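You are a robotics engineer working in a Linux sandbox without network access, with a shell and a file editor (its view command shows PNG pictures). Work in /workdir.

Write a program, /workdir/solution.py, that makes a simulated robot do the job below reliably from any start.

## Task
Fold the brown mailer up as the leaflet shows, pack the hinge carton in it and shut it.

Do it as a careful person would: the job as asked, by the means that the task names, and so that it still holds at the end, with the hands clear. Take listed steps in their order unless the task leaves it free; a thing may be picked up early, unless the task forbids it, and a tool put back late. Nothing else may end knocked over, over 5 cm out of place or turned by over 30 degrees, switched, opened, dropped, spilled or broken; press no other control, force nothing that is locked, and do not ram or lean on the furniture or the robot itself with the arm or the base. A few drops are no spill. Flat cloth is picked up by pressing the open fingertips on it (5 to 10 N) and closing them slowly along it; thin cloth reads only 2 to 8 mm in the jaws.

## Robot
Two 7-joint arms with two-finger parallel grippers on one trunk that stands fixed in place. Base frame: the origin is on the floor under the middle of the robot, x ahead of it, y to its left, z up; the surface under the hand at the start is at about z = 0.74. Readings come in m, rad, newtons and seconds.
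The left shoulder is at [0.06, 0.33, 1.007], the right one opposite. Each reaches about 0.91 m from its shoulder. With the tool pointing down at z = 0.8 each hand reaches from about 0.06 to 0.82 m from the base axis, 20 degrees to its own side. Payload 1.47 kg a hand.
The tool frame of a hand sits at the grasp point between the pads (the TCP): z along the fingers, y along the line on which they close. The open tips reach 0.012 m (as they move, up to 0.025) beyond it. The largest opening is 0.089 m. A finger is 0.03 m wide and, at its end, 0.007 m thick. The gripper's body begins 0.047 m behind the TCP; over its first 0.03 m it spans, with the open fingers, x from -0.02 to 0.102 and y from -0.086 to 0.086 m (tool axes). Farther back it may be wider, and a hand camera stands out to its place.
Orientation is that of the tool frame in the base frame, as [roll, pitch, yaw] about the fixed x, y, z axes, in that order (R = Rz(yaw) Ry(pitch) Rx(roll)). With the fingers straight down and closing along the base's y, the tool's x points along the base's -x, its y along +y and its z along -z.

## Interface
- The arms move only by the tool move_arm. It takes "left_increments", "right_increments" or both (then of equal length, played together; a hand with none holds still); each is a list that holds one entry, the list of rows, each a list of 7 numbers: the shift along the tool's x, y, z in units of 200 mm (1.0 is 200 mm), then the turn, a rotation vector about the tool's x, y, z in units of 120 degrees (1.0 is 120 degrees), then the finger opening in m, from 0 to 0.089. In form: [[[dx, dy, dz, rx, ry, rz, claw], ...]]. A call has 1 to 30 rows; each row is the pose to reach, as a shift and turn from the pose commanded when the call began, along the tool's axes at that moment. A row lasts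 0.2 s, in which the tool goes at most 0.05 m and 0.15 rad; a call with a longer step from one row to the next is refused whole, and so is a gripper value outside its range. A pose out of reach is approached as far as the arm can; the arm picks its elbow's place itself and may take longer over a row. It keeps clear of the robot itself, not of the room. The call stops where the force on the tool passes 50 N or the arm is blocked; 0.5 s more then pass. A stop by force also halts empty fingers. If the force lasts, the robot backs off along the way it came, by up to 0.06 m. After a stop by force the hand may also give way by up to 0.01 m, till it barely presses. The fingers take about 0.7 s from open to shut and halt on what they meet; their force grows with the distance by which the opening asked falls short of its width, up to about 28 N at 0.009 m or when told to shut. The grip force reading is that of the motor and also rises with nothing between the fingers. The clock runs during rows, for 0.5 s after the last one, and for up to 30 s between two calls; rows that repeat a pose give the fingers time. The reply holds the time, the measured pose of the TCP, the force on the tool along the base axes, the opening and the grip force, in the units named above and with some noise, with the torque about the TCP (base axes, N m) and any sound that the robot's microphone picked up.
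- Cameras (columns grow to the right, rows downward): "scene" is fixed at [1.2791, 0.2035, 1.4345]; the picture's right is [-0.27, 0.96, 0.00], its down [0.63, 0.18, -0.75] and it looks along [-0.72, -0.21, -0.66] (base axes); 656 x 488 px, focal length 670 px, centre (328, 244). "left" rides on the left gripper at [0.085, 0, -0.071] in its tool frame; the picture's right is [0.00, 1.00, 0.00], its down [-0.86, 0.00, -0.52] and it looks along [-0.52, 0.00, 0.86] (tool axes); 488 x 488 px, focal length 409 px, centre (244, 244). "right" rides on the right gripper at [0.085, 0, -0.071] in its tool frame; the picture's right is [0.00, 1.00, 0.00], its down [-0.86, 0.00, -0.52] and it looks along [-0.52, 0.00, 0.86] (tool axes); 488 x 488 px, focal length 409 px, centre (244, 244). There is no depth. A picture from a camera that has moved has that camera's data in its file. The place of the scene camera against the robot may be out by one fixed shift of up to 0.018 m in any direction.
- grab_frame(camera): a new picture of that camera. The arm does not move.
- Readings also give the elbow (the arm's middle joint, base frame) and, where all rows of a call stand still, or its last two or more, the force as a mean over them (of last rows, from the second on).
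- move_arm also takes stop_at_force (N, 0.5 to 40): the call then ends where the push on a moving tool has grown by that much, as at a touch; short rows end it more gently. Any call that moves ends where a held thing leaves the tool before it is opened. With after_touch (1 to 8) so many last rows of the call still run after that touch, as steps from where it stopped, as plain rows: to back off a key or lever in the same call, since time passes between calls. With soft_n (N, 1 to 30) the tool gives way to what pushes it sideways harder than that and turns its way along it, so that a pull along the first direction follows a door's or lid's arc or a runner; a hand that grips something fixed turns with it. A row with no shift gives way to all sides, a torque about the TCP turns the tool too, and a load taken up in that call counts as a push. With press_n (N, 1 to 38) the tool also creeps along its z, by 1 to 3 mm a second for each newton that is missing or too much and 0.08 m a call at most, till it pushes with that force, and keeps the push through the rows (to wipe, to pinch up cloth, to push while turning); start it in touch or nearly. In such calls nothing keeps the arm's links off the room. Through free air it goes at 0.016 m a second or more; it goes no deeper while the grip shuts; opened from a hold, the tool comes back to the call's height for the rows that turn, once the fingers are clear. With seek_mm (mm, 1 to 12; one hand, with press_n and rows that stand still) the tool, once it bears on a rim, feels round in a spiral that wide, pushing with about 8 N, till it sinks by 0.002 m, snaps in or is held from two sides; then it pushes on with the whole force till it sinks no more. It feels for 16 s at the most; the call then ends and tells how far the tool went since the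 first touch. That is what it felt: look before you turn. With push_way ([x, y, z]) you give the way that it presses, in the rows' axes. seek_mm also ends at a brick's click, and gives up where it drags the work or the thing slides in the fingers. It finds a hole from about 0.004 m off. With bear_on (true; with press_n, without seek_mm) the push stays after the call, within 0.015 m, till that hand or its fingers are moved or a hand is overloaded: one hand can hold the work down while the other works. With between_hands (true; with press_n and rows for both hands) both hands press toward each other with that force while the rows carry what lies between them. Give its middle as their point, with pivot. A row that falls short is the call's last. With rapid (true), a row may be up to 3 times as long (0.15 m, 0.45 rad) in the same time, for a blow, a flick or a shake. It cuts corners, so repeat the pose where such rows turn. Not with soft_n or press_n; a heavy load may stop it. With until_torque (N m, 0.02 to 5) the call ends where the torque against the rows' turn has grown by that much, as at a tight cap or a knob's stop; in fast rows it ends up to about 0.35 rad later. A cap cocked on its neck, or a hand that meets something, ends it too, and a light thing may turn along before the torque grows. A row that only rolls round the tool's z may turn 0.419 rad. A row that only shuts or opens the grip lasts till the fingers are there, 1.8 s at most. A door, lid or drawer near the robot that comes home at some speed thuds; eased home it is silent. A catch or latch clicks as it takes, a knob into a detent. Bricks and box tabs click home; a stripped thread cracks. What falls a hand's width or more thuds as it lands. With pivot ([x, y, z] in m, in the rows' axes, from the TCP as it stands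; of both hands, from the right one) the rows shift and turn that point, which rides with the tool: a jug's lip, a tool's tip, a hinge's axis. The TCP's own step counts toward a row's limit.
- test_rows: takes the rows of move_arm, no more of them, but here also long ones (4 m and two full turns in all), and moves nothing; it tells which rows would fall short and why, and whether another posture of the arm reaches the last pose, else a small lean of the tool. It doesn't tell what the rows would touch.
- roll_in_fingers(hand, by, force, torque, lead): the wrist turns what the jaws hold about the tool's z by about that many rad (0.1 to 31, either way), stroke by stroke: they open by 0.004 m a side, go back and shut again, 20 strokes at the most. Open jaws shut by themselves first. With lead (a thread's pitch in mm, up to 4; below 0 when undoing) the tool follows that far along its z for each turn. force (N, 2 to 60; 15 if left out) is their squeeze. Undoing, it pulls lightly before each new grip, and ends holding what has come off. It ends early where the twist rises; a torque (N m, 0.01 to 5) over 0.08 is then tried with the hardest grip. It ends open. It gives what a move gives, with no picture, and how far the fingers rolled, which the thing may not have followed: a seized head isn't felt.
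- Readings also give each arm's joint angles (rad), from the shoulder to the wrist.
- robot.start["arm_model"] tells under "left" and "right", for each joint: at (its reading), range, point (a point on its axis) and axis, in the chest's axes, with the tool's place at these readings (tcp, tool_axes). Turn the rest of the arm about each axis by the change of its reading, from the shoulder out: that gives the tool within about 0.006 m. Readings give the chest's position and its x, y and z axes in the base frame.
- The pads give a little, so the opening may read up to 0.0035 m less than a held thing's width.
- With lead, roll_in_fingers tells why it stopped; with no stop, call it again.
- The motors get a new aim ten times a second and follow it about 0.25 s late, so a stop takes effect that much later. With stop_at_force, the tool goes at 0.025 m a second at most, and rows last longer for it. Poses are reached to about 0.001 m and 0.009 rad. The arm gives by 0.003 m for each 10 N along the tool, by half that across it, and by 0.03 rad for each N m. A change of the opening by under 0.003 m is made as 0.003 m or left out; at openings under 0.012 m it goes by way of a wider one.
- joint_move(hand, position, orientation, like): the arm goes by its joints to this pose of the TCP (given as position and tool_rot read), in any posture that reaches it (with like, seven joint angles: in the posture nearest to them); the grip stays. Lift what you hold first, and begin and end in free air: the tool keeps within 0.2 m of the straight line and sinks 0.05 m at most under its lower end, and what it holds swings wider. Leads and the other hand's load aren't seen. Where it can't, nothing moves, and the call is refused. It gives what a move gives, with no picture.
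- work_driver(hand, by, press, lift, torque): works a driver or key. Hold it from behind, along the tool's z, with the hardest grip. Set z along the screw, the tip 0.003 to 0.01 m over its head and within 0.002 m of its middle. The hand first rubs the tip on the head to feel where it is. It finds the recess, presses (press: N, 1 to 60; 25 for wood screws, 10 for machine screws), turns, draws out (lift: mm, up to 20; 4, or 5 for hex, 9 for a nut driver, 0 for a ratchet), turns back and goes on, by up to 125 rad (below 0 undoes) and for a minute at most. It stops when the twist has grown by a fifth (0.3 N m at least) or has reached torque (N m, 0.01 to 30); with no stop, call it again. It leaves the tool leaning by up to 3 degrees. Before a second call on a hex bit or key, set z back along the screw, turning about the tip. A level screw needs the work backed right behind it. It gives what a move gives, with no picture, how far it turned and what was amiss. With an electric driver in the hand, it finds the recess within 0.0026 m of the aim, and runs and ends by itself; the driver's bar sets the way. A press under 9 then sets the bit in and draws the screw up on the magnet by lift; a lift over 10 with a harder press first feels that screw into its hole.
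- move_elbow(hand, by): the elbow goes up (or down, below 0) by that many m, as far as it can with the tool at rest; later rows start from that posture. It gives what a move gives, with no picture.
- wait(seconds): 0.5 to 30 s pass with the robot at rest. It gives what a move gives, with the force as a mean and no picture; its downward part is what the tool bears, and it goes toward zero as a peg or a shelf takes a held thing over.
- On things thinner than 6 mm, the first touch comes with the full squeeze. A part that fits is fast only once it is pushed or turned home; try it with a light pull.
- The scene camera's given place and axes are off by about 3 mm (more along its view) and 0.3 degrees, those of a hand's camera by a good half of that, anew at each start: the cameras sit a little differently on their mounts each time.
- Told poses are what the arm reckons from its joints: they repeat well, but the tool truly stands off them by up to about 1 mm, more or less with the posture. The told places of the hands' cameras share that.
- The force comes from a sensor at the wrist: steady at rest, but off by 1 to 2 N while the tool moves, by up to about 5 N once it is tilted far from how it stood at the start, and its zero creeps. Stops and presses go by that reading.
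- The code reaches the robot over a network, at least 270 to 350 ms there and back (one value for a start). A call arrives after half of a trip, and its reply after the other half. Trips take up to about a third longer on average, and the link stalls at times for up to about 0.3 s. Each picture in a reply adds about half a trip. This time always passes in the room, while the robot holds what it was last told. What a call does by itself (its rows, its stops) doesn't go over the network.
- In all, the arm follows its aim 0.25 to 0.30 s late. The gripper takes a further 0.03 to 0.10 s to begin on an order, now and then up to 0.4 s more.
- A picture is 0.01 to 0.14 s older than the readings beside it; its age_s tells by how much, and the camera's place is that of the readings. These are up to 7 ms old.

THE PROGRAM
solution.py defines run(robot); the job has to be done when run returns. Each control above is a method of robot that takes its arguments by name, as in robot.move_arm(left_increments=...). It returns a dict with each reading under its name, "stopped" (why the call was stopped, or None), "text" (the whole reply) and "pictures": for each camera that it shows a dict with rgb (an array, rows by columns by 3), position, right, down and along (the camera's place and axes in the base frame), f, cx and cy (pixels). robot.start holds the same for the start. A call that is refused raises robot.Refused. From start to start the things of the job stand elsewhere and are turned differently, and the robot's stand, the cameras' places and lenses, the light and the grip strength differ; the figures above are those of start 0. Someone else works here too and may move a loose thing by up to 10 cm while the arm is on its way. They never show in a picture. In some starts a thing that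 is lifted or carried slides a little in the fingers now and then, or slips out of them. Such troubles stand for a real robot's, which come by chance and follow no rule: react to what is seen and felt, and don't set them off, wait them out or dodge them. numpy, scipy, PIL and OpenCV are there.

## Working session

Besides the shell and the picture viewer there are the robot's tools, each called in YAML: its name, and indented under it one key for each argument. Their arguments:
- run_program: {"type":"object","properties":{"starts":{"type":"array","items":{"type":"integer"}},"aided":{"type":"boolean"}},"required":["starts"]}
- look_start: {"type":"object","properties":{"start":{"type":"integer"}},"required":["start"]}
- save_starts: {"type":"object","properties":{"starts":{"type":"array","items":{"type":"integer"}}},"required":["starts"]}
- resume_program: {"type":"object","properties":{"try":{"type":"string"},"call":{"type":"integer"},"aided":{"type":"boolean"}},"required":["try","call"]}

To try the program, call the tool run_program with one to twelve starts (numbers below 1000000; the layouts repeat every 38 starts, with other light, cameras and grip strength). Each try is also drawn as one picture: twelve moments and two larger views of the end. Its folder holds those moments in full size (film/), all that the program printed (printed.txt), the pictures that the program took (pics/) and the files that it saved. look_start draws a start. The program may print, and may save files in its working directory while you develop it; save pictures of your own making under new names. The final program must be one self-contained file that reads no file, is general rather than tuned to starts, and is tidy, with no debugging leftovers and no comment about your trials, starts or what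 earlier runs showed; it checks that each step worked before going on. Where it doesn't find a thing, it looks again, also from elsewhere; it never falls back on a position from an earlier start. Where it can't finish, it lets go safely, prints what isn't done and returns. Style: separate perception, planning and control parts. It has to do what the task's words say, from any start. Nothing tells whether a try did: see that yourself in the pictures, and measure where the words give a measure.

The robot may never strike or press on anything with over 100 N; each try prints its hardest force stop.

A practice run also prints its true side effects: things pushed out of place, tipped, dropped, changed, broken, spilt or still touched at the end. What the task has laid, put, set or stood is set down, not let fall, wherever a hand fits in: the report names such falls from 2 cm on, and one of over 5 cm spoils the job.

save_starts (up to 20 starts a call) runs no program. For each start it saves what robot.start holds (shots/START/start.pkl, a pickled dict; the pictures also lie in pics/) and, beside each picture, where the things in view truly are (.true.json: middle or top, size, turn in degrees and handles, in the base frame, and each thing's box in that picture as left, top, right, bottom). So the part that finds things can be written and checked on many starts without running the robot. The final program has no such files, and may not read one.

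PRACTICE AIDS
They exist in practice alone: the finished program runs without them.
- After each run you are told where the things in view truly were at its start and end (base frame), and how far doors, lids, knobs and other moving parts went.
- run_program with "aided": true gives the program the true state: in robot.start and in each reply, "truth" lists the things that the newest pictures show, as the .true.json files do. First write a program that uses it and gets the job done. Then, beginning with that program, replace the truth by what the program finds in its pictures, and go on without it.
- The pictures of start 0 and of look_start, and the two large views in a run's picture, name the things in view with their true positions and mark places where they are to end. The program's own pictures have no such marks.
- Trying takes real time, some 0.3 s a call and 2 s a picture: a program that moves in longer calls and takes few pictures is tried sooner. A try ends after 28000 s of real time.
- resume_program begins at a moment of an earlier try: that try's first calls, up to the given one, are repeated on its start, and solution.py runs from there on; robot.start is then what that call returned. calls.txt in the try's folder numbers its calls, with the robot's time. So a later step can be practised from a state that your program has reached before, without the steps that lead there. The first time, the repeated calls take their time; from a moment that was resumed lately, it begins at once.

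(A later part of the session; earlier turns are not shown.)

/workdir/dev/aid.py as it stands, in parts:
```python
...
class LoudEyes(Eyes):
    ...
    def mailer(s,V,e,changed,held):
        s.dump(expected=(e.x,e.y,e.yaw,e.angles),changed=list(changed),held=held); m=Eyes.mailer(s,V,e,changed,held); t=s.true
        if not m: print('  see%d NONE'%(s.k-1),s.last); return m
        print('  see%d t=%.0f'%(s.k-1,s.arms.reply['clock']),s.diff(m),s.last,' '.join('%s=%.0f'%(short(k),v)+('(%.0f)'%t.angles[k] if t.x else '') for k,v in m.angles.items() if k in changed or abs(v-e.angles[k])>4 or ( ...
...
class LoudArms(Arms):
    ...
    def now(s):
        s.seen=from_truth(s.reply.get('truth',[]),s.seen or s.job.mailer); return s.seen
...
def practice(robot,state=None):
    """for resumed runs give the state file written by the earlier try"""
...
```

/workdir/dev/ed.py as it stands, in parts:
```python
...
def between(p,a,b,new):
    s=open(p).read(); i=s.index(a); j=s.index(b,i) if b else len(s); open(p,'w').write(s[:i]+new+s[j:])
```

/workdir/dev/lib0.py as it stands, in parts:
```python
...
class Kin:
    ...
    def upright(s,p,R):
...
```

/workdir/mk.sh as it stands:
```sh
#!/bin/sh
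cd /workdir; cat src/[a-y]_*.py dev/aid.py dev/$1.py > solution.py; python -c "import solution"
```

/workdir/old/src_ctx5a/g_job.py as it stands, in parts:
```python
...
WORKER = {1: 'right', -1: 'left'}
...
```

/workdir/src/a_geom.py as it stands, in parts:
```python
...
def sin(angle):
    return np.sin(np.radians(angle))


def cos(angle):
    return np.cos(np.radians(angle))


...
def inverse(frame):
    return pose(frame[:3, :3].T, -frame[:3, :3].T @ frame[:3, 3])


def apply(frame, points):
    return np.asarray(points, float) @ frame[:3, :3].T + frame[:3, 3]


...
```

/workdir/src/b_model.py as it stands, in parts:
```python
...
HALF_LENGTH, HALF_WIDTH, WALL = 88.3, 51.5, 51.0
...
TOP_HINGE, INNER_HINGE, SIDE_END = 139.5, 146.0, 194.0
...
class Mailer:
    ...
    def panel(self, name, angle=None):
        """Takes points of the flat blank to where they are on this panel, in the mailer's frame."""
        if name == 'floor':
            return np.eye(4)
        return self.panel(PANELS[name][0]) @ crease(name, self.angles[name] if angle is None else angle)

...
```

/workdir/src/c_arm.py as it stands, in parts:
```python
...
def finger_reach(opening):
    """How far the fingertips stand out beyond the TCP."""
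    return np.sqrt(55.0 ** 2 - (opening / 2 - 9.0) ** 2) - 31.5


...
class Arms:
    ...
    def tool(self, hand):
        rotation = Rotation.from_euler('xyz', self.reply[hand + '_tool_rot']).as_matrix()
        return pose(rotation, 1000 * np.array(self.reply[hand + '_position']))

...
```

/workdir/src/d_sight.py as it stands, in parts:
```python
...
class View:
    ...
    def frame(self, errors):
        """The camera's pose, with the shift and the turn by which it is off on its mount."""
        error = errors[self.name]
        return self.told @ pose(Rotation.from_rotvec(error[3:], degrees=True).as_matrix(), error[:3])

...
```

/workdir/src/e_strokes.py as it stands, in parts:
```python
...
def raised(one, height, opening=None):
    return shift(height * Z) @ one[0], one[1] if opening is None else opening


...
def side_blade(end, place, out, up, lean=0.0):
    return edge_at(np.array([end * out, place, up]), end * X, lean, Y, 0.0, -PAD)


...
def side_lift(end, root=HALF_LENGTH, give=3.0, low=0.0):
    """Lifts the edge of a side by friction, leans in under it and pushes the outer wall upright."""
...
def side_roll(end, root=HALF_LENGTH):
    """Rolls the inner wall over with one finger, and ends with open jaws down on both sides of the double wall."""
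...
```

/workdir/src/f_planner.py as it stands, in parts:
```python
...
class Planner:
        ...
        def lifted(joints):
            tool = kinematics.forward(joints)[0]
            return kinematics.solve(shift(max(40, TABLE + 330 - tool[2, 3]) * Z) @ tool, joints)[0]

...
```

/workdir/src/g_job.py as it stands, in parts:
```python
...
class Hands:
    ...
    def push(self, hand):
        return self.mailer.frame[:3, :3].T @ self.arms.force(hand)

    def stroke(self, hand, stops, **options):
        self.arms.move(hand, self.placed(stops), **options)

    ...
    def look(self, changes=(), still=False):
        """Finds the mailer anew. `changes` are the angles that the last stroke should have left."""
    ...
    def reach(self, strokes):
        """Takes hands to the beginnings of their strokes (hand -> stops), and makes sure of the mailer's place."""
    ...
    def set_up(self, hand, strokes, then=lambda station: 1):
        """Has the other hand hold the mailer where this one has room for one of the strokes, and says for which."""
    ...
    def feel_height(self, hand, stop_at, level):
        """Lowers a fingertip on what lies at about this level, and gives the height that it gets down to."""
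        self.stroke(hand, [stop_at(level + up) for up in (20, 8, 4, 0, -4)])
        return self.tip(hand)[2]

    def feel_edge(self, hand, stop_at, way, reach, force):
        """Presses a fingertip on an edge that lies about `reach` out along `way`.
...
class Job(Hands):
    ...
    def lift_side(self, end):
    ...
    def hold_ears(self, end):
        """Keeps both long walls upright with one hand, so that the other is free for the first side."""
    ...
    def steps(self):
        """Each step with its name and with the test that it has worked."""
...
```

```bash
cd /workdir && cp -r src old/src_ctx10 && cat > dev/e19.py <<'EOF'
def run(robot):
    j=practice(robot,'/workdir/runs/050_start72/state05.pkl'); j.arms.loud=True
    end=1; hand='right'; self=j
    blade = partial(side_blade, end, 25)
    whole = [blade(SIDE_END + 14, 90), *sum(side_lift(end), [])]
    self.reach({hand: whole})
    low = max(-1.2, self.feel_height(hand, lambda up: blade(SIDE_END + 14, up), 0) - 0.5)
    edge, give = self.feel_edge(hand, lambda out: blade(out, low), end * X, SIDE_END, 6)
    print('edge',edge,'give',give,'low',low)
    there,back=side_lift(end, edge - SIDE_END + HALF_LENGTH, give, low)
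    for a in range(0,24,2):
        self.stroke(hand,there[a:a+2]); m=j.arms.seen
        print('      ',[round(m.angles[k,1],1) for k in ('outer','top','inner')], 'edge',apply(inverse(j.mailer.frame)@m.frame@m.panel(('inner',1)),(SIDE_END,0,1.5)))
EOF
./mk.sh e19
```

```text
(no output)
```

resume_program:
  try: "050_start72"
  call: 122
  aided: true

```text
start 72: the program ran to its end; ended at 288 s after 19 calls; force stops 0; side effects: rb box front is still touched; picture: runs/051_start72/film.png
truly, at the start (base frame, m): brown mailer middle [0.614, 0.223, 0.741], turned -176.0 degrees; hinge carton middle [0.85, 0.03, 0.753], turned 144.0 degrees; brown mailer inside top [0.614, 0.219, 0.743], turned -176.0 degrees; mailer leaflet middle [0.65, -0.154, 0.873], turned 180.0 degrees; brown mailer right front ear middle [0.502, 0.291, 0.741], turned to -0.0 degrees (shut 90.0, open 0.0); brown mailer right lid wing middle [0.53, 0.064, 0.741], turned to 0.0 degrees (shut 90.0, open 0.0); brown mailer right inner wall middle [0.443, 0.211, 0.741], turned to 0.0 degrees (shut 90.0, open 0.0); brown mailer right wall top middle [0.471, 0.213, 0.741], turned to -0.0 degrees (shut 90.0, open 0.0); brown mailer right outer wall middle [0.5, 0.215, 0.741], turned to -0.0 degrees (shut 90.0, open 0.0); brown mailer tuck flap middle [0.63, 0.0, 0.741], turned to -0.0 degrees (shut 90.0, open 0.0); brown mailer front wall middle [0.608, 0.3, 0.741], turned to 0.0 degrees (shut 90.0, open 0.0); brown mailer right back ear middle [0.512, 0.14, 0.741], turned to 0.0 degrees (shut 90.0, open 0.0); brown mailer lid middle [0.625, 0.071, 0.741], turned to -0.0 degrees (shut 90.0, open 0.0); brown mailer back wall middle [0.619, 0.146, 0.741], turned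 to -0.0 degrees (shut 90.0, open 0.0); brown mailer left front ear middle [0.715, 0.306, 0.741], turned to -0.0 degrees (shut 90.0, open 0.0); brown mailer left lid wing middle [0.72, 0.077, 0.741], turned to 0.0 degrees (shut 90.0, open 0.0)
truly, at the end (base frame, m): brown mailer middle [0.481, 0.236, 0.742], turned 90.0 degrees; hinge carton middle [0.85, 0.03, 0.753], turned 144.0 degrees; brown mailer inside top [0.477, 0.236, 0.743], turned 90.0 degrees; brown mailer front wall middle [0.533, 0.236, 0.767], turned to 90.2 degrees (shut 90.0, open 0.0); brown mailer right front ear middle [0.532, 0.343, 0.766], turned to -0.6 degrees (shut 90.0, open 0.0); brown mailer left inner wall middle [0.482, 0.065, 0.746], turned to -1.6 degrees (shut 90.0, open 0.0); brown mailer left wall top middle [0.482, 0.093, 0.742], turned to 9.8 degrees (shut 90.0, open 0.0); brown mailer right outer wall middle [0.481, 0.35, 0.742], turned to 0.0 degrees (shut 90.0, open 0.0); brown mailer left outer wall middle [0.481, 0.122, 0.742], turned to 0.0 degrees (shut 90.0, open 0.0); brown mailer left front ear middle [0.511, 0.151, 0.766], turned to 88.7 degrees (shut 90.0, open 0.0); brown mailer right wall top middle [0.481, 0.379, 0.742], turned to -0.0 degrees (shut 90.0, open 0.0); brown mailer left back ear middle [0.431, 0.15, 0.774], turned to 87.6 degrees (shut 90.0, open 0.0); brown mailer back wall middle [0.413, 0.236, 0.761], turned to 49.5 degrees (shut 90.0, open 0.0); brown mailer right back ear middle [0.413, 0.343, 0.76], turned to -1.3 degrees (shut 90.0, open 0.0); brown mailer right inner wall middle [0.481, 0.407, 0.742], turned to -0.0 degrees (shut 90.0, open 0.0); brown mailer left lid wing middle [0.364, 0.14, 0.82], turned to 0.6 degrees (shut 90.0,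 open 0.0)
truly, parts that move: brown mailer right front ear turns from 90 (shut) to 0 (open) degrees: -0 at the start, -0.7 to -0 on the way, -0.6 at the end; brown mailer right lid wing turns from 90 (shut) to 0 (open) degrees: 0 at the start, 0 to 0.3 on the way, 0.3 at the end; brown mailer right inner wall turns from 90 (shut) to 0 (open) degrees: 0 at the start, 0 to 0 on the way, -0 at the end; brown mailer right wall top turns from 90 (shut) to 0 (open) degrees: -0 at the start, -0 to -0 on the way, -0 at the end; brown mailer right outer wall turns from 90 (shut) to 0 (open) degrees: -0 at the start, -0 to 0.8 on the way, 0 at the end; brown mailer tuck flap turns from 90 (shut) to 0 (open) degrees: -0 at the start, -0 to 2 on the way, 1.5 at the end; brown mailer front wall turns from 90 (shut) to 0 (open) degrees: 0 at the start, 0 to 132.1 on the way, 90.2 at the end; brown mailer right back ear turns from 90 (shut) to 0 (open) degrees: 0 at the start, -1.4 to 0.2 on the way, -1.3 at the end
   262 r[178.5 -59.9 258.7] F[-0.1 -0.1 -0.2] g0.0 box [1.6 0.7] -0 t0 front=90 back=49 fe+=89 be+=88
   267 r[214.5  24.4   1.2] F[ 0.7 -4.4  9.5] g0.0 box [1.6 0.7] -0 t0 
   268 r[210.3  24.7   2.2] F[-0.4  0.  -0.3] g0.0 box [1.6 0.7] -0 t0 
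   270 r[203.2  25.7   1.3] F[-0.3  0.2  1.2] g0.0 box [1.6 0.7] -0 t0 
   271 r[201.9  26.    1.2] F[ 4.2 -0.6  3.1] g0.0 box [0.6 0.7] -0 t0 
   272 r[201.8  26.    1.2] F[ 4.6 -1.   3.8] g0.0 box [0.6 0.7] -0 t0 
edge 195.54469075746647 give 5.0500353049203 low 0.741388999154033
   274 r[201.4  25.6   1.2] F[3.6 0.1 0.5] g0.0 box [-0.4  0.7] -0 t0 
       [0.2, -0.1, 0.0] edge [193.6   0.5   1.8]
   275 r[200.8  25.    5.7] F[ 3.1 -0.  -0.1] g0.0 box [-0.4  0.7] -0 t0 o+=2
       [1.6, 1.1, 0.9] edge [193.5   0.5   6.2]
   276 r[200.2  25.2  10. ] F[ 3.1 -0.  -0.1] g0.0 box [-0.4  0.7] -0 t0 t+=2 i+=2
       [2.7, 2.3, 2.1] edge [193.2   0.5  10.4]
   277 r[199.3  25.6  14.1] F[ 3.2 -0.  -0.1] g0.0 box [-1.4  0.7] -0 t0 o+=4 t+=4 i+=4
       [3.6, 4.0, 3.7] edge [191.5   0.5  15. ]
   279 r[197.8  25.5  16.9] F[4.4 0.5 0. ] g0.0 box [-1.4  0.7] -0 t0 
       [4.1, 5.3, 5.0] edge [190.9   0.5  18.2]
   280 r[196.3  25.8  20.3] F[ 4.4 -0.3  0.2] g0.0 box [-1.4  0.7] -0 t0 t+=7 i+=7
       [4.6, 7.0, 6.6] edge [189.9   0.5  21.9]
   281 r[194.1  26.3  23.8] F[ 5.5 -0.3  0.5] g0.0 box [-2.4  1.7] -0 t0 t+=10 i+=9
       [4.4, 9.7, 9.3] edge [187.3   1.5  26.1]
   282 r[192.4  26.   27.2] F[ 5.  -0.3  0.5] g0.0 box [-2.4  1.7] -0 t0 t+=12 i+=11
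       [4.7, 11.6, 11.1] edge [185.8   1.5  29.6]
   284 r[190.2  26.3  30.1] F[ 5.6 -0.   0.8] g0.0 box [-2.4  1.7] -0 t0 t+=14 i+=13
       [4.7, 13.6, 13.1] edge [184.1   1.5  32.7]
   285 r[186.2  26.4  35.8] F[5.6 0.1 1.3] g0.0 box [-2.4  1.7] -0 t0 t+=19 i+=15
       [4.8, 19.0, 14.8] edge [180.4   1.5  38.4]
   286 r[177.8  25.9  46.8] F[3.8 0.1 0.9] g0.0 box [-1.4  1.7] -0 t0 o+=6 t+=32
       [5.7, 31.9, 14.8] edge [172.3   1.5  48.6]
   288 r[166.5  25.1  57.2] F[ 0.1  0.1 -0.8] g0.0 box [1.6 0.7] -0 t0 o+=0 t+=10 i+=-2
       [0.1, 9.8, -1.6] edge [195.    0.5   9.6]
```

```bash
cd /workdir && cat > dev/e19.py <<'EOF'
def side_under(end, angle, radius=94.0, root=HALF_LENGTH):
    return side_blade(end, 25, root + radius * cos(angle), radius * sin(angle),
                      np.interp(angle, [2, 9, 85, 98], [0, 38, 42, 35]))
def side_lift(end, root=HALF_LENGTH, give=3.0, low=0.0):
    length = SIDE_END - HALF_LENGTH - give
    there = [raised(side_under(end, angle, np.interp(angle, [0, 9, 18, 30], [length, length - 0.6, 95, 94]), root),
                    low * cos(angle)) for angle in (*steps(0, 22, 1.25), *steps(25, 98, 4))]
    leave = side_under(end, 20, 122, root)
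    return there, [side_under(end, angle, 94, root) for angle in steps(86, 22, 13)] + [leave, raised(leave, 90)]
def run(robot):
    j=practice(robot,'/workdir/runs/050_start72/state05.pkl'); j.arms.loud=True
    end=1; hand='right'; self=j
    blade = partial(side_blade, end, 25)
    whole = [blade(SIDE_END + 14, 90), *sum(side_lift(end), [])]
    self.reach({hand: whole})
    t0=self.feel_height(hand, lambda up: blade(SIDE_END + 14, up), 0)
    low = max(-1.2, t0 - 0.5)
    edge, give = self.feel_edge(hand, lambda out: blade(out, low), end * X, SIDE_END, 6)
    print('edge',edge,'give',give,'low',low)
    there,back=side_lift(end, edge - SIDE_END + HALF_LENGTH, give, low)
    j.arms.loud=False
    for a in range(0,26,2):
        self.stroke(hand,there[a:a+2]); m=j.arms.now(); T=inverse(j.mailer.frame)@j.arms.tool(hand)
        c=apply(inverse(j.mailer.frame)@m.frame@m.panel(('inner',1)),(SIDE_END,25,0))+t0*Z
        print(a,[round(m.angles[k,1],1) for k in ('outer','top','inner')], 'corner in tool',(apply(inverse(T),c)-finger_reach(0)*Z)[1:],'F',j.push(hand)[::2],'lean %.0f'%np.degrees(np.arccos(-T[2,2])))
EOF
./mk.sh e19
```

```text
(no output)
```

resume_program:
  try: "050_start72"
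  call: 122
  aided: true

```text
start 72: the program ran to its end; ended at 288 s after 19 calls; force stops 0; side effects: rb box front is still touched; rb box left inner is still touched; picture: runs/052_start72/film.png
truly, at the start (base frame, m): brown mailer middle [0.614, 0.223, 0.741], turned -176.0 degrees; hinge carton middle [0.85, 0.03, 0.753], turned 144.0 degrees; brown mailer inside top [0.614, 0.219, 0.743], turned -176.0 degrees; mailer leaflet middle [0.65, -0.154, 0.873], turned 180.0 degrees; brown mailer right front ear middle [0.502, 0.291, 0.741], turned to -0.0 degrees (shut 90.0, open 0.0); brown mailer right lid wing middle [0.53, 0.064, 0.741], turned to 0.0 degrees (shut 90.0, open 0.0); brown mailer right inner wall middle [0.443, 0.211, 0.741], turned to 0.0 degrees (shut 90.0, open 0.0); brown mailer right wall top middle [0.471, 0.213, 0.741], turned to -0.0 degrees (shut 90.0, open 0.0); brown mailer right outer wall middle [0.5, 0.215, 0.741], turned to -0.0 degrees (shut 90.0, open 0.0); brown mailer tuck flap middle [0.63, 0.0, 0.741], turned to -0.0 degrees (shut 90.0, open 0.0); brown mailer front wall middle [0.608, 0.3, 0.741], turned to 0.0 degrees (shut 90.0, open 0.0); brown mailer right back ear middle [0.512, 0.14, 0.741], turned to 0.0 degrees (shut 90.0, open 0.0); brown mailer lid middle [0.625, 0.071, 0.741], turned to -0.0 degrees (shut 90.0, open 0.0); brown mailer back wall middle [0.619, 0.146, 0.741], turned to -0.0 degrees (shut 90.0, open 0.0); brown mailer left front ear middle [0.715, 0.306, 0.741], turned to -0.0 degrees (shut 90.0, open 0.0); brown mailer left lid wing middle [0.72, 0.077, 0.741], turned to 0.0 degrees (shut 90.0, open 0.0)
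truly, at the end (base frame, m): brown mailer middle [0.482, 0.237, 0.742], turned 90.0 degrees; hinge carton middle [0.85, 0.03, 0.753], turned 144.0 degrees; brown mailer inside top [0.478, 0.237, 0.743], turned 90.0 degrees; brown mailer front wall middle [0.533, 0.237, 0.767], turned to 90.3 degrees (shut 90.0, open 0.0); brown mailer left inner wall middle [0.482, 0.091, 0.795], turned to 12.2 degrees (shut 90.0, open 0.0); brown mailer right front ear middle [0.533, 0.344, 0.766], turned to -0.6 degrees (shut 90.0, open 0.0); brown mailer left wall top middle [0.482, 0.102, 0.769], turned to 28.2 degrees (shut 90.0, open 0.0); brown mailer right outer wall middle [0.482, 0.351, 0.742], turned to 0.0 degrees (shut 90.0, open 0.0); brown mailer left outer wall middle [0.482, 0.126, 0.754], turned to 28.5 degrees (shut 90.0, open 0.0); brown mailer left front ear middle [0.511, 0.152, 0.766], turned to 88.6 degrees (shut 90.0, open 0.0); brown mailer right wall top middle [0.482, 0.38, 0.742], turned to -0.0 degrees (shut 90.0, open 0.0); brown mailer left back ear middle [0.432, 0.151, 0.774], turned to 87.5 degrees (shut 90.0, open 0.0); brown mailer back wall middle [0.414, 0.237, 0.761], turned to 49.9 degrees (shut 90.0, open 0.0); brown mailer right back ear middle [0.414, 0.344, 0.76], turned to -1.3 degrees (shut 90.0, open 0.0); brown mailer right inner wall middle [0.481, 0.408, 0.742], turned to -0.0 degrees (shut 90.0, open 0.0); brown mailer left lid wing middle [0.365, 0.142, 0.82], turned to 0.6 degrees (shut 90.0, open 0.0)
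truly, parts that move: brown mailer right front ear turns from 90 (shut) to 0 (open) degrees: -0 at the start, -0.6 to -0 on the way, -0.6 at the end; brown mailer right lid wing turns from 90 (shut) to 0 (open) degrees: 0 at the start, 0 to 0.3 on the way, 0.3 at the end; brown mailer right inner wall turns from 90 (shut) to 0 (open) degrees: 0 at the start, 0 to 0 on the way, -0 at the end; brown mailer right wall top turns from 90 (shut) to 0 (open) degrees: -0 at the start, -0 to -0 on the way, -0 at the end; brown mailer right outer wall turns from 90 (shut) to 0 (open) degrees: -0 at the start, -0 to -0 on the way, 0 at the end; brown mailer tuck flap turns from 90 (shut) to 0 (open) degrees: -0 at the start, -0 to -0 on the way, -0 at the end; brown mailer front wall turns from 90 (shut) to 0 (open) degrees: 0 at the start, 0 to 90.3 on the way, 90.3 at the end; brown mailer right back ear turns from 90 (shut) to 0 (open) degrees: 0 at the start, -1.3 to 0 on the way, -1.3 at the end
   262 r[178.5 -59.9 258.7] F[-0.1 -0.1 -0.3] g0.0 box [1.6 0.7] -0 t0 front=90 back=49 fe+=89 be+=88
   267 r[215.3  25.    1.2] F[ 2.2 -4.6 10.1] g0.0 box [1.6 0.7] -0 t0 
   268 r[209.5  24.7   2.4] F[-0.3 -0.3 -0.3] g0.0 box [1.6 0.7] -0 t0 
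   270 r[202.9  24.9   1.3] F[0.1 1.1 0.9] g0.0 box [1.6 0.7] -0 t0 
   271 r[201.4  25.5   1.2] F[ 4.7 -1.1  3.5] g0.0 box [-0.4  0.7] -0 t0 
edge 195.67802905572557 give 4.4053017829982934 low 0.7415070095408467
0 [0.2, 0.3, 0.0] corner in tool [-7.4 -0.6] F [ 3.2 -0.3] lean 0
2 [1.8, 1.5, 1.3] corner in tool [-6.9 -0.3] F [ 3.9 -0.3] lean 9
4 [2.8, 3.0, 2.7] corner in tool [-7.   0.2] F [4.6 0. ] lean 22
6 [3.9, 4.6, 4.1] corner in tool [-6.4  0.6] F [ 5.2 -0.2] lean 36
   ELBOW off 2 room 9 right [ 7.  5. -2. 20. 13.  7. -6.] [ 7.  5. -2. 20. 13.  6. -6.]
8 [4.0, 6.5, 6.1] corner in tool [-6.3  0.3] F [ 5.7 -0.1] lean 38
   ELBOW off 1 room 9 right [ 7.  5. -2. 20. 13.  7. -6.] [ 7.  5. -2. 20. 13.  7. -6.]
10 [4.0, 8.9, 8.5] corner in tool [-6.4  0.3] F [6.8 0.8] lean 38
12 [3.4, 11.6, 11.3] corner in tool [-6. -0.] F [7.5 1. ] lean 38
14 [2.0, 15.9, 14.8] corner in tool [-5.9  0.1] F [7.5 1.5] lean 38
16 [8.1, 15.9, 12.1] corner in tool [-7.4 -4.8] F [4.4 0.4] lean 38
18 [9.9, 18.4, 13.6] corner in tool [-7.2 -4.5] F [4.4 0.4] lean 39
20 [14.0, 25.8, 13.9] corner in tool [-8.2 -5.3] F [ 2.6 -0.3] lean 39
22 [21.2, 27.6, 12.8] corner in tool [-8.6 -6.3] F [ 2.4 -0.1] lean 40
24 [28.5, 28.2, 12.2] corner in tool [-8.6 -6.6] F [2.6 0.6] lean 40
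```

```bash
cd /workdir && cat dev/ed.py && sed -n 1,110p src/f_planner.py
```

```text
def sub(p,old,new):
    s=open(p).read(); assert old in s,(p,old); open(p,'w').write(s.replace(old,new))
def between(p,a,b,new):
    s=open(p).read(); i=s.index(a); j=s.index(b,i) if b else len(s); open(p,'w').write(s[:i]+new+s[j:])


# ----------------------------------------------------------------------------------------------
# Planning, second part: what the arms can reach and what they have to keep clear of.
# A rating of 1 or more means room enough, and one under 0 a collision.
# ----------------------------------------------------------------------------------------------

WORKER = {1: 'right', -1: 'left'}
END = {'right': 1, 'left': -1}
PACKER = 'left'


def gap_between(balls, others):
    distances = np.linalg.norm(balls[:, None, :3] - others[None, :, :3], axis=2)
    return (distances - balls[:, 3:] - others[:, 3]).min()


def card_balls(mailer, names=PANELS):
    rims = [np.linspace(rim, np.roll(rim, 1, axis=0), 4, endpoint=False).reshape(-1, 3)
            for rim in map(mailer.outline, names)]
    points = np.vstack(rims)
    return np.column_stack([points, np.full(len(points), CARD)])


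def thinned(stops):
    """The stops that differ enough to be worth a check."""
    kept = [stops[0]]
    for one in stops[1:-1]:
        step = inverse(kept[-1][0]) @ one[0]
        if np.linalg.norm(step[:3, 3]) > 30 or np.trace(step[:3, :3]) < 1 + 2 * cos(9):
            kept.append(one)
    return kept + stops[1:][-1:]


def rated(options, rate):
    """The first option with room enough, or else the one with the most room, after its rating."""
    found = -np.inf, None
    for option in options:
        found = max(found, (rate(option), option), key=lambda pair: pair[0])
        if found[0] >= 1:
            break
    return found


def best(options, rate):
    rating, option = rated(options, rate)
    if rating < 0:
        raise Trouble('there is no room for the arms')
    return option


class Planner:
    def __init__(self, arms):
        self.arms, self.things = arms, {}
        self.rim = np.inf

    def room(self, balls, ignore=()):
        """The least gap between balls and the things on the table."""
        balls = balls.reshape(-1, 4)
        return min([(block.distance(balls[:, :3]) - balls[:, 3]).min()
                    for name, block in self.things.items() if name not in ignore], default=np.inf)

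    def sweep(self, hand, stops, onward=False, ignore=()):
        """Rates one arm on its way along stops, and gives the balls that it fills at each and its first joints."""
        kinematics, stops = self.arms.kinematics[hand], thinned(stops)
        frames, found = [frame for frame, _ in stops], (-np.inf, None, None)
        for swivel in (0.0, -0.5, 0.5, -1.0, 1.0):
            track = kinematics.follow(self.arms.joints(hand), frames) if onward else kinematics.track(frames, swivel)
            if track is None:
                break
            bodies = np.array([kinematics.body(joints, opening) for joints, (_, opening) in zip(track, stops)])
            lowest = (bodies[:, 4:, 2] - bodies[:, 4:, 3]).min() - TABLE
            fixed = min(kinematics.slack(track) / 20, (lowest + 2) / 6, self.room(bodies[:, :GRIPPER], ignore) / 20)
            links = self.room(bodies[:, GRIPPER:], ignore) / 25
            rating = min(fixed, links, (kinematics.margin(track) - 0.07) / 0.18)
            if rating > found[0]:
                found = rating, bodies, track[0]
            if onward or rating >= min(1, fixed) or (swivel == 0 and links >= 1):
                break
        return found

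    def rate(self, hand, stops, other=None, ignore=()):
        """Rates a stroke while the other arm fills the balls `other`."""
        rating, bodies, _ = self.sweep(hand, stops, ignore=ignore)
        if rating < 0 or other is None:
            return rating
        return min(rating, (gap_between(np.vstack(bodies), other) + 5) / 20)

    def rate_pair(self, hand, stops, resting):
        """Rates a stroke while the other hand stays at the last of the stops `resting`."""
        rating, bodies, _ = self.sweep(other_hand(hand), resting)
        return rating if rating < 0 else min(rating, self.rate(hand, stops, bodies[-1]))

    @staticmethod
    def slide(mailer, station):
        """Places of the mailer on its way to a station: it goes away from the leaflet before it turns."""
        turning = wrap(station.yaw - mailer.yaw)
        way = np.hypot(station.x - mailer.x, station.y - mailer.y)
        places = []
        for share in steps(0, 1, 1 / max(2, way / 15, abs(turning) / 4)):
            along, about = min(1, share / 0.4), max(0, (share - 0.2) / 0.8)
            places.append(Mailer(mailer.x + along * (station.x - mailer.x), mailer.y + along * (station.y - mailer.y),
                                 mailer.yaw + about * turning, mailer.angles))
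        return places

    def rate_slide(self, hand, grip, mailer, station, before=(), then=()):
        """Rates sliding the mailer to a station by a grip, and gives the balls that the arm fills last."""
        places = self.slide(mailer, station)
        stops = [(place.frame @ grip[0], grip[1]) for place in places]
        rating, bodies, _ = self.sweep(hand, moved(mailer.frame, before) + stops + moved(station.frame, then), not before)
```

```bash
cd /workdir && sed -n 110,235p src/f_planner.py && cat dev/fake.py
```

```text
        rating, bodies, _ = self.sweep(hand, moved(mailer.frame, before) + stops + moved(station.frame, then), not before)
        if rating < 0:
            return rating, None
        gaps = [self.room(card_balls(place)) for place in places[::2] + [station]]
        return min(rating, gaps[-1] / 15, 1 + (min(gaps) - min(gaps[0] - 2, 15)) / 15), bodies[-1]

    def wall_hold(self, hand, mailer, opening):
        """The best grip on the front wall: clear of the other arm, and with the camera clear of the side."""
        end = END[hand]
        side = card_balls(mailer, [(name, end) for name in ('outer', 'top', 'inner')])

        def rate(grip):
            stops = moved(mailer.frame, wall_entry(mailer, grip, opening))
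            return min(self.rate(hand, stops, self.arms.body(other_hand(hand))),
                       gap_between(gripper_balls(*stops[-1])[6:], side) / 10)

        return best([wall_grip(end, lean, 1, place) for lean, place in ((25, 32), (8, 24), (8, 32))], rate)

    def outlook(self, hand, views, coming=()):
        """The best of some viewpoints, clear of the other arm and of its coming stops."""
        other = self.sweep(other_hand(hand), coming, ignore=('carton',))[1] if coming else self.arms.body(other_hand(hand))
        return best(views, lambda one: self.rate(hand, [one], other.reshape(-1, 4)))

    def post(self, hand, mailer, coming=()):
        """Where a hand watches its side of the mailer from."""
        end = END[hand]
        places = ((180, 270, 60), (200, 300, 20), (150, 320, 0), (220, 300, -60), (100, 340, 0), (260, 340, 40), (260, 340, 140))
        return self.outlook(hand, [viewpoint(mailer.frame[:3, 3], -90 * end, out, up, -end * back)
                                   for out, up, back in places], coming)

    def stations(self, mailer, here=True):
        """Places for the mailer between the leaflet and the table's edge, lid toward the robot; the likeliest first."""
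        if here:
            yield mailer
        y = min(self.things['leaflet'].frame[1, 3] + 372, self.rim - 103)
        offsets = [(dx, dy, turning) for dx in (0, -40, 40) for dy in (0, 10, 25) for turning in (0, -15, 15, -30, 30)]
        for dx, dy, turning in sorted(offsets, key=lambda one: abs(one[0]) / 35 + one[1] / 11 + abs(one[2]) / 15):
            yield Mailer(480 + dx, y + dy, -90 + turning, mailer.angles)

    def rate_support(self, mailer):
        """Rates how well the table bears a press on the left end of the mailer."""
        return (self.rim - apply(mailer.frame, (-EAR_HINGE, 5, 0))[1] - 5) / 10

    def rate_carton(self, hand, stops, mailer):
        """Rates a stroke at the carton, which has to keep clear of the mailer."""
        return self.rate(hand, rows_through(stops[0], stops[1:]), card_balls(mailer), ('carton',))

    def rate_carry(self, hand, carton, stops, mailer):
        """Rates taking the carton along stops."""
        held = inverse(stops[0][0]) @ carton.frame
        centres = np.vstack([apply(frame @ held, (-25 * X, 25 * X)) for frame, _ in rows_through(stops[0], stops, 15)])
        balls = np.column_stack([centres, np.full(len(centres), 33)])
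        gaps = [min(self.room(pair, ('carton',)), gap_between(pair, card_balls(mailer))) for pair in balls.reshape(-1, 2, 4)]
        rating = 1 + (min(gaps) - min(gaps[0] - 2, 25)) / 20
        return rating if rating < 0 else min(rating, self.rate_carton(hand, [raised(stops[0], 70, WIDE), *stops], mailer))

    def way_in(self, carton, mailer):
        """The rating of the best way to pack the carton from above, with its first stops and the flip of the hand."""
        def ways():
            for sign, flip in itertools.product((1, -1), (-1, 1)):
                grip = carton_grip(carton, sign)
                yield [grip, raised(grip, 8)] + moved(mailer.frame, sum(packing(flip)[:2], [])), flip

        def rate(way):
            stops, _ = way
            rating = self.rate(PACKER, rows_through(stops[0], stops[1:]), ignore=('carton',))
            if rating >= 0:
                rating = min(rating, self.rate_carton(PACKER, [raised(stops[0], up, WIDE) for up in (70, 0)], mailer))
            return rating if rating < 0 else min(rating, self.rate_carry(PACKER, carton, stops[:3], mailer))

        return rated(ways(), rate)

    def drag(self, carton, mailer):
        """The hand and the two stops with which a fingertip draws the carton toward the front of the mailer."""
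        centre = carton.frame[:3, 3]
        way = (apply(mailer.frame, 175 * Y) - centre) * (1, 1, 0)
        ahead = 25 * np.sign(carton.frame[:3, 0] @ way)

        def drags():
            for longest, (lean, place), veer in itertools.product((130, 55), ((30, 0), (45, 0), (50, ahead), (60, ahead)), (0, -25, -50, 30)):
                step = min(longest, np.linalg.norm(way)) * bearing(heading(way) + veer)
                for hand, aside in (('left', 0), ('right', -15), ('right', -28)):
                    facing = bearing(heading(centre - self.arms.kinematics[hand].shoulder) + aside)
                    touch = carton_touch(carton, place, facing, lean)
                    yield hand, [touch, *moved(shift(step), [touch])]

        return best(drags(), lambda one: self.rate_carry(one[0], carton, one[1], mailer))

    def route(self, hand, goal, mailer, ignore=()):
        """Joints by way of which an arm gets to the joints `goal` without touching anything."""
        kinematics, begin = self.arms.kinematics[hand], self.arms.joints(hand)
        others = np.vstack([self.arms.body(other_hand(hand)), card_balls(mailer)])

        def lifted(joints):
            tool = kinematics.forward(joints)[0]
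            return kinematics.solve(shift(max(40, TABLE + 330 - tool[2, 3]) * Z) @ tool, joints)[0]

        def backed(joints):
            return kinematics.solve(kinematics.forward(joints)[0] @ shift(-110 * Z), joints)[0]

        def gaps(joints):
            body = kinematics.body(joints, self.arms.opening(hand))
            return [self.room(body, ignore), gap_between(body, others), (body[:, 2] - body[:, 3]).min() - TABLE]

        needed = np.minimum(30, np.minimum(gaps(begin), gaps(goal)) - 3)

        def rate(route):
            along = [gaps(joints) for first, last in zip([begin, *route], route)
                     for joints in np.linspace(first, last, 4 + int(abs(last - first).max() / 0.15))]
            return 1 + ((np.min(along, axis=0) - needed) / np.maximum(needed, 10)).min()

        rest = kinematics.track([rest_pose(hand)])[0]
        routes = [[*out, *between, *into, goal] for out in ([], [lifted(begin)], [backed(begin)])
                  for between in ([], [rest]) for into in ([], [lifted(goal)], [backed(goal)])]
        return best(sorted(routes, key=len), rate)


def rest_pose(hand):
    return pose(axes(-Z, X), (400, 380 if hand == 'left' else -380, TABLE + 370))


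def viewpoint(target, side, out, up, aside=0.0):
    """Open jaws from which the hand's camera sees a target from the bearing `side`."""
    way = bearing(side)
    lean = np.degrees(np.arctan2(out + 40, up + 90)) - 22
    return stop(target + out * way + aside * np.cross(Z, way) + up * Z, leaning(way, lean), way, WIDE)
"""offline dry run: a robot that goes exactly where it is told; the mailer does what is expected"""
import sys,glob; sys.path.insert(0,'/workdir')
exec(''.join(open(f).read() for f in sorted(glob.glob('/workdir/src/[a-y]_*.py'))+['/workdir/dev/aid.py']))
class FakeRobot:
    Refused=KeyboardInterrupt
    def __init__(s,n):
        s.start=pickle.load(open('/workdir/shots/%d/start.pkl'%n,'rb')); s.n=n
        s.k={h:Kinematics(s.start,h) for h in HANDS}; s.q={h:np.array(s.start[h+'_joint angles']) for h in HANDS}
        s.T={h:s.k[h].forward(s.q[h])[0] for h in HANDS}; s.g={h:88. for h in HANDS}; s.t=0; s.bad=[]; s.jumps=0; s.job=None
    def reply(s):
        r=dict(clock=s.t,stopped=None,text='',heard='click')
        for h in HANDS:
            names={f.name for f in traceback.extract_stack()}
            r[h+'_position']=s.T[h][:3,3]/1e3; r[h+'_tool_rot']=Rotation.from_matrix(s.T[h][:3,:3]).as_euler('xyz'); r[h+'_joint angles']=s.q[h]
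            r[h+'_opening']=max(s.g[h],50 if 'grip_carton' in names or s.job.holds.get(h)=='carton' else 9 if 'pinch_side' in names else 2.5)/1e3
            r[h+'_contact_force']=np.array([0,0,20.*(s.job.holds.get(h)=='press')])
        return r
    def move_arm(s,**k):
        for h in HANDS:
            if h+'_increments' in k:
                T0=s.T[h]; rows=k[h+'_increments'][0]
                for r in rows:
                    s.T[h]=T0@pose(Rotation.from_rotvec(np.radians(120*np.array(r[3:6]))).as_matrix(),200*np.array(r[:3])); s.g[h]=r[6]*1e3
                    s.q[h],e=s.k[h].solve(s.T[h],s.q[h])
                    if e>1: s.bad.append((h,round(e),[f.name for f in traceback.extract_stack()][-6:-3]))
        s.t+=0.2*len(rows)+0.9; return s.reply()
    def joint_move(s,hand,position,orientation,like):
        s.T[hand]=pose(Rotation.from_euler('xyz',orientation).as_matrix(),np.array(position)*1e3); s.q[hand]=np.array(like); s.t+=2.2; s.jumps+=1; return s.reply()
class FakeEyes:
    def __init__(s,n): s.m=from_truth(first_truth(n)); s.c=true_things(s.m.T)['carton']
    def views(s,names=CAMERAS): return list(names)
    def leaflet(s,V): return true_things(s.m.T)['leaflet']
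    def blank(s,V,near=None): return s.m
    def calibrate(s,b,V): return b
    def rim(s,V): return 50*round((s.leaflet(V).frame[1,3]+82+385+10)/50)-10
    def mailer(s,V,e,*a): return e.copy()
    def carton(s,V,m): return s.c
LOG=[]
def rated(options,rate):
    r=_rated(options,rate); f=sys._getframe(1)
    if f.f_code.co_name=='best' and r[0]<0.65: LOG.append('%s:%.2f'%(f.f_back.f_code.co_name,r[0]))
    return r
def fake(n):
    r=FakeRobot(n); a=Arms(r); e=FakeEyes(n); j=Job(a,e); r.job=j
    j.feel_edge=lambda hand,stop_at,way,reach,force:(j.stroke(hand,[stop_at(reach)]),(reach,force/1.8))[1]; a.bear=lambda *x:None
    j.feel_height=lambda hand,stop_at,level:(j.stroke(hand,[stop_at(level)]),level)[1]
    P=j.planner; drag,put,dc=P.drag,j.put_in,j.drag_carton
    def d2(c,m):
        h,st=drag(c,m); d=st[1][0][:3,3]-st[0][0][:3,3]; e.next=Block(shift(0.9*d)@c.frame,CARTON)
        LOG.append('drag %s lean %.0f %s'%(h[0],np.degrees(np.arccos(-st[0][0][2,2])),d[:2].round())); return h,st
    def b2(c): dc(c); e.c=e.next
    def p2(*x): put(*x); e.c=carton_at(j.mailer.x,j.mailer.y,j.mailer.yaw,3)
    P.drag,j.put_in,j.drag_carton=d2,p2,b2
    LOG.clear(); j.survey(); print('survey t=%.0f'%r.t,LOG,r.bad,end=' '); return j,r
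def dry(n):
    j,r=fake(n); out=[]; t=time.time(); last=None
    for k,(name,step,done) in enumerate(j.steps()):
        LOG.clear()
        try:
            step()
            if not done(): raise Trouble("not done")
        except Trouble as e: out.append('%d FAILS %s %s'%(k,e,LOG)); break
        p=(round(j.mailer.x),round(j.mailer.y),round(j.mailer.yaw))
        if LOG or r.bad or p!=last: out.append('%d%s%s%s'%(k,p if p!=last else '',LOG or '',r.bad[:1] or '')); r.bad=[]; last=p
    print(n,'t=%.0f jumps %d cpu %.0f'%(r.t,r.jumps,time.time()-t),' '.join(out),flush=True)
if __name__=='__main__':
    for n in sys.argv[1:]: dry(int(n))
```

```bash
cd /workdir && python - <<'EOF'
import sys; sys.path.insert(0,'dev')
from ed import *
between('src/e_strokes.py','def side_under(','def side_roll(','''def side_under(end, angle, radius=94.0, root=HALF_LENGTH):
    return side_blade(end, 25, root + radius * cos(angle), radius * sin(angle),
                      np.interp(angle, [0, 6, 85, 98], [0, 38, 42, 35]))


def side_beyond(end):
    """Shut fingers just outside a side that has been lifted."""
    return side_blade(end, 25, SIDE_END + 10, 39, 28)


def side_lift(end, begin=0.0, root=HALF_LENGTH, give=3.0, low=0.0):
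    """Lifts the edge of a side by friction, leans in under it and pushes the outer wall upright."""
    length = SIDE_END - HALF_LENGTH - give
    there = [raised(side_under(end, angle, np.interp(angle, [0, 8, 17, 30], [length, length - 0.6, 95, 94]), root),
                    low * cos(angle)) for angle in (*steps(begin, 22, 1.25), *steps(25, 98, 4))]
    back = [side_under(end, angle, 94, root) for angle in steps(86, 22, 13)]
    return there, back + [side_beyond(end), raised(side_beyond(end), 90)]


def side_scoop(end):
    """Slips under a side that has been lifted before and pushes the outer wall upright again."""
    return [raised(side_beyond(end), 90), side_beyond(end)] + [side_under(end, angle) for angle in steps(18, 98, 6)]


''')
between('src/g_job.py','    def lift_side(','    def hold_ears(','''    def lift_side(self, end):
        """A lift that slips leaves the edge off the table; so further attempts begin at different heights."""
        hand, begin = WORKER[end], (0, 2.8, 0, 2.8, 1.6)[self.attempt]
        blade = partial(side_blade, end, 25, SIDE_END + 14)
        whole = [blade(90), *sum(side_lift(end), [])]
        self.set_up(hand, {0: whole})
        self.reach({hand: whole})
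        low = max(-1.2, self.feel_height(hand, blade, 0) - 0.5)
        edge, give = self.feel_edge(hand, lambda out: raised(side_under(end, begin, out - HALF_LENGTH), low),
                                    end * X, SIDE_END, 6)
        for stroke in side_lift(end, begin, edge - SIDE_END + HALF_LENGTH, give, low):
            self.stroke(hand, stroke)
        self.look({('outer', end): 42, ('top', end): 11})

''')
EOF
cat > dev/e19.py <<'EOF'
def old_under(end, angle, radius=94.0, root=HALF_LENGTH):
    return side_blade(end, 25, root + radius * cos(angle), radius * sin(angle), np.interp(angle, [7, 22, 85, 98], [0, 36, 42, 35]))
def old_lift(end, root=HALF_LENGTH, give=3.0, low=0.0):
    length = SIDE_END - HALF_LENGTH - give
    there = [raised(old_under(end, angle, np.interp(angle, [0, 7, 22, 30], [length, length - 0.6, 95, 94]), root),
                    low * cos(angle)) for angle in (*steps(0, 22, 1.25), *steps(25, 40, 4))]
    return there+[raised(there[-1],60),raised(side_beyond(1),90)]
def run(robot):
    j=practice(robot,'/workdir/runs/050_start72/state05.pkl'); j.arms.loud=True
    end=1; hand='right'; self=j
    blade = partial(side_blade, end, 25)
    whole = [blade(SIDE_END + 14, 90), *sum(side_lift(end), [])]
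    self.reach({hand: whole})
    t0=self.feel_height(hand, lambda up: blade(SIDE_END + 14, up), 0)
    low = max(-1.2, t0 - 0.5)
    edge, give = self.feel_edge(hand, lambda out: blade(out, low), end * X, SIDE_END, 6)
    self.stroke(hand,old_lift(end, edge - SIDE_END + HALF_LENGTH, give, low))
    print('second')
    self.stroke(hand,whole[:1])
    begin=2.8
    t0=self.feel_height(hand, lambda up: blade(SIDE_END + 14, up), 0)
    edge, give = self.feel_edge(hand, lambda out: raised(side_under(end, begin, out - HALF_LENGTH), low), end * X, SIDE_END, 6)
    print('edge',edge,'give',give,'low',low)
    there,back=side_lift(end, begin, edge - SIDE_END + HALF_LENGTH, give, low)
    j.arms.loud=False
    for a in range(0,22,2):
        self.stroke(hand,there[a:a+2]); m=j.arms.now(); T=inverse(j.mailer.frame)@j.arms.tool(hand)
        c=apply(inverse(j.mailer.frame)@m.frame@m.panel(('inner',1)),(SIDE_END,25,0))+t0*Z
        print(a,[round(m.angles[k,1],1) for k in ('outer','top','inner')], 'corner in tool',(apply(inverse(T),c)-finger_reach(0)*Z)[1:],'F',j.push(hand)[::2],'lean %.0f'%np.degrees(np.arccos(-T[2,2])))
EOF
./mk.sh e19; (OMP_NUM_THREADS=1 python dev/fake.py $(seq 0 2 37) > /tmp/f0.txt 2>&1 &) ; (OMP_NUM_THREADS=1 python dev/fake.py $(seq 1 2 37) > /tmp/f1.txt 2>&1 &)
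```

```text
(no output)
```

resume_program:
  try: "050_start72"
  call: 122
  aided: true

```text
start 72: the program crashed; ended at 294 s after 19 calls; force stops 0; side effects: rb box front is still touched; rb box left inner is still touched; picture: runs/053_start72/film.png
truly, at the start (base frame, m): brown mailer middle [0.614, 0.223, 0.741], turned -176.0 degrees; hinge carton middle [0.85, 0.03, 0.753], turned 144.0 degrees; brown mailer inside top [0.614, 0.219, 0.743], turned -176.0 degrees; mailer leaflet middle [0.65, -0.154, 0.873], turned 180.0 degrees; brown mailer right front ear middle [0.502, 0.291, 0.741], turned to -0.0 degrees (shut 90.0, open 0.0); brown mailer right lid wing middle [0.53, 0.064, 0.741], turned to 0.0 degrees (shut 90.0, open 0.0); brown mailer right inner wall middle [0.443, 0.211, 0.741], turned to 0.0 degrees (shut 90.0, open 0.0); brown mailer right wall top middle [0.471, 0.213, 0.741], turned to -0.0 degrees (shut 90.0, open 0.0); brown mailer right outer wall middle [0.5, 0.215, 0.741], turned to -0.0 degrees (shut 90.0, open 0.0); brown mailer tuck flap middle [0.63, 0.0, 0.741], turned to -0.0 degrees (shut 90.0, open 0.0); brown mailer front wall middle [0.608, 0.3, 0.741], turned to 0.0 degrees (shut 90.0, open 0.0); brown mailer right back ear middle [0.512, 0.14, 0.741], turned to 0.0 degrees (shut 90.0, open 0.0); brown mailer lid middle [0.625, 0.071, 0.741], turned to -0.0 degrees (shut 90.0, open 0.0); brown mailer back wall middle [0.619, 0.146, 0.741], turned to -0.0 degrees (shut 90.0, open 0.0); brown mailer left front ear middle [0.715, 0.306, 0.741], turned to -0.0 degrees (shut 90.0, open 0.0); brown mailer left lid wing middle [0.72, 0.077, 0.741], turned to 0.0 degrees (shut 90.0, open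 0.0)
truly, at the end (base frame, m): brown mailer middle [0.481, 0.238, 0.741], turned 90.0 degrees; hinge carton middle [0.85, 0.03, 0.753], turned 144.0 degrees; brown mailer inside top [0.477, 0.238, 0.743], turned 90.0 degrees; brown mailer left inner wall middle [0.481, 0.074, 0.772], turned to 5.7 degrees (shut 90.0, open 0.0); brown mailer front wall middle [0.533, 0.238, 0.767], turned to 90.2 degrees (shut 90.0, open 0.0); brown mailer left wall top middle [0.481, 0.097, 0.756], turned to 15.8 degrees (shut 90.0, open 0.0); brown mailer right front ear middle [0.533, 0.345, 0.766], turned to -0.6 degrees (shut 90.0, open 0.0); brown mailer left outer wall middle [0.481, 0.125, 0.748], turned to 14.1 degrees (shut 90.0, open 0.0); brown mailer right outer wall middle [0.481, 0.352, 0.742], turned to 0.5 degrees (shut 90.0, open 0.0); brown mailer left front ear middle [0.51, 0.153, 0.766], turned to 88.6 degrees (shut 90.0, open 0.0); brown mailer right wall top middle [0.481, 0.381, 0.742], turned to -0.0 degrees (shut 90.0, open 0.0); brown mailer back wall middle [0.414, 0.238, 0.762], turned to 51.4 degrees (shut 90.0, open 0.0); brown mailer left back ear middle [0.432, 0.152, 0.774], turned to 87.5 degrees (shut 90.0, open 0.0); brown mailer right back ear middle [0.414, 0.345, 0.76], turned to -1.3 degrees (shut 90.0, open 0.0); brown mailer right inner wall middle [0.481, 0.409, 0.742], turned to -0.0 degrees (shut 90.0, open 0.0); brown mailer lid middle [0.367, 0.238, 0.821], turned to 0.6 degrees (shut 90.0, open 0.0)
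truly, parts that move: brown mailer right front ear turns from 90 (shut) to 0 (open) degrees: -0 at the start, -0.6 to -0 on the way, -0.6 at the end; brown mailer right lid wing turns from 90 (shut) to 0 (open) degrees: 0 at the start, 0 to 0.3 on the way, 0.3 at the end; brown mailer right inner wall turns from 90 (shut) to 0 (open) degrees: 0 at the start, 0 to 0 on the way, -0 at the end; brown mailer right wall top turns from 90 (shut) to 0 (open) degrees: -0 at the start, -0 to -0 on the way, -0 at the end; brown mailer right outer wall turns from 90 (shut) to 0 (open) degrees: -0 at the start, -0 to 0.5 on the way, 0.5 at the end; brown mailer tuck flap turns from 90 (shut) to 0 (open) degrees: -0 at the start, -0 to -0 on the way, -0 at the end; brown mailer front wall turns from 90 (shut) to 0 (open) degrees: 0 at the start, 0 to 90.2 on the way, 90.2 at the end; brown mailer right back ear turns from 90 (shut) to 0 (open) degrees: 0 at the start, -1.3 to 0 on the way, -1.3 at the end
   262 r[178.5 -59.9 258.7] F[-0.1 -0.1 -0.1] g0.0 box [1.6 0.7] -0 t0 front=90 back=49 fe+=89 be+=88
   267 r[215.3  24.9   1.2] F[ 2.1 -4.3 10.1] g0.0 box [1.6 0.7] -0 t0 
   268 r[210.2  24.9   2.2] F[-0.1 -0.1 -0.3] g0.0 box [1.6 0.7] -0 t0 
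   270 r[203.   25.2   1.3] F[0.  0.9 1.2] g0.0 box [1.6 0.7] -0 t0 
   271 r[201.7  25.8   1.2] F[ 4.4 -0.9  3.8] g0.0 box [0.6 0.7] -0 t0 
   272 r[201.6  25.8   1.2] F[ 5.3 -0.5  4.1] g0.0 box [0.6 0.7] -0 t0 
   279 r[210.1  25.1 125.9] F[ 0.1 -0.  -0.2] g0.0 box [1.6 0.7] -0 t0 o+=11 t+=8
second
   280 r[215.7  26.5  90.7] F[-0.1 -0.3  0.2] g0.0 box [1.6 0.7] -0 t0 
   283 r[214.9  25.1   1.2] F[ 2.4 -4.6 10.1] g0.0 box [1.6 0.7] -0 t0 
   284 r[209.8  25.5   6.7] F[-0.1  0.  -0.5] g0.0 box [1.6 0.7] -0 t0 back=51
   286 r[202.6  25.1   4. ] F[-0.3  0.1 -0.3] g0.0 box [1.6 0.7] -0 t0 
   287 r[198.   24.8   3.1] F[ 0.   0.  -0.5] g0.0 box [1.6 0.7] -0 t0 
   288 r[194.7  25.2   3.2] F[ 0.7 -0.  -0.2] g0.0 box [0.6 0.7] -0 t0 o+=13
   289 r[192.2  25.2   3.4] F[ 0.4 -0.2 -0.6] g0.0 box [0.6 0.7] -0 t0 o+=15
   290 r[188.3  24.8   2.8] F[ 1.  -0.1 -0.4] g0.0 box [0.6 0.7] -0 t0 o+=17 t+=10 i+=2
   292 r[187.1  25.6   3.2] F[ 2.7 -0.1  0.5] g0.0 box [0.6 0.7] -0 t0 
   293 r[185.7  25.7   4. ] F[ 3.8 -0.   1.5] g0.0 box [-0.4  0.7] -0 t0 t+=13
   294 r[184.8  25.8   3.7] F[ 4.6 -0.2  1.6] g0.0 box [-0.4  0.7] -0 t0 o+=14 t+=16 i+=6
Traceback (most recent call last):
  File "solution.py", line 2174, in run
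    edge, give = self.feel_edge(hand, lambda out: raised(side_under(end, begin, out - HALF_LENGTH), low), end * X, SIDE_END, 6)
                 ~~~~~~~~~~~~~~^^^^^^^^^^^^^^^^^^^^^^^^^^^^^^^^^^^^^^^^^^^^^^^^^^^^^^^^^^^^^^^^^^^^^^^^^^^^^^^^^^^^^^^^^^^^^^^^
  File "solution.py", line 1621, in feel_edge
    raise Trouble('the edge of the card is not where it was seen')
<run_path>.Trouble: the edge of the card is not where it was seen
```

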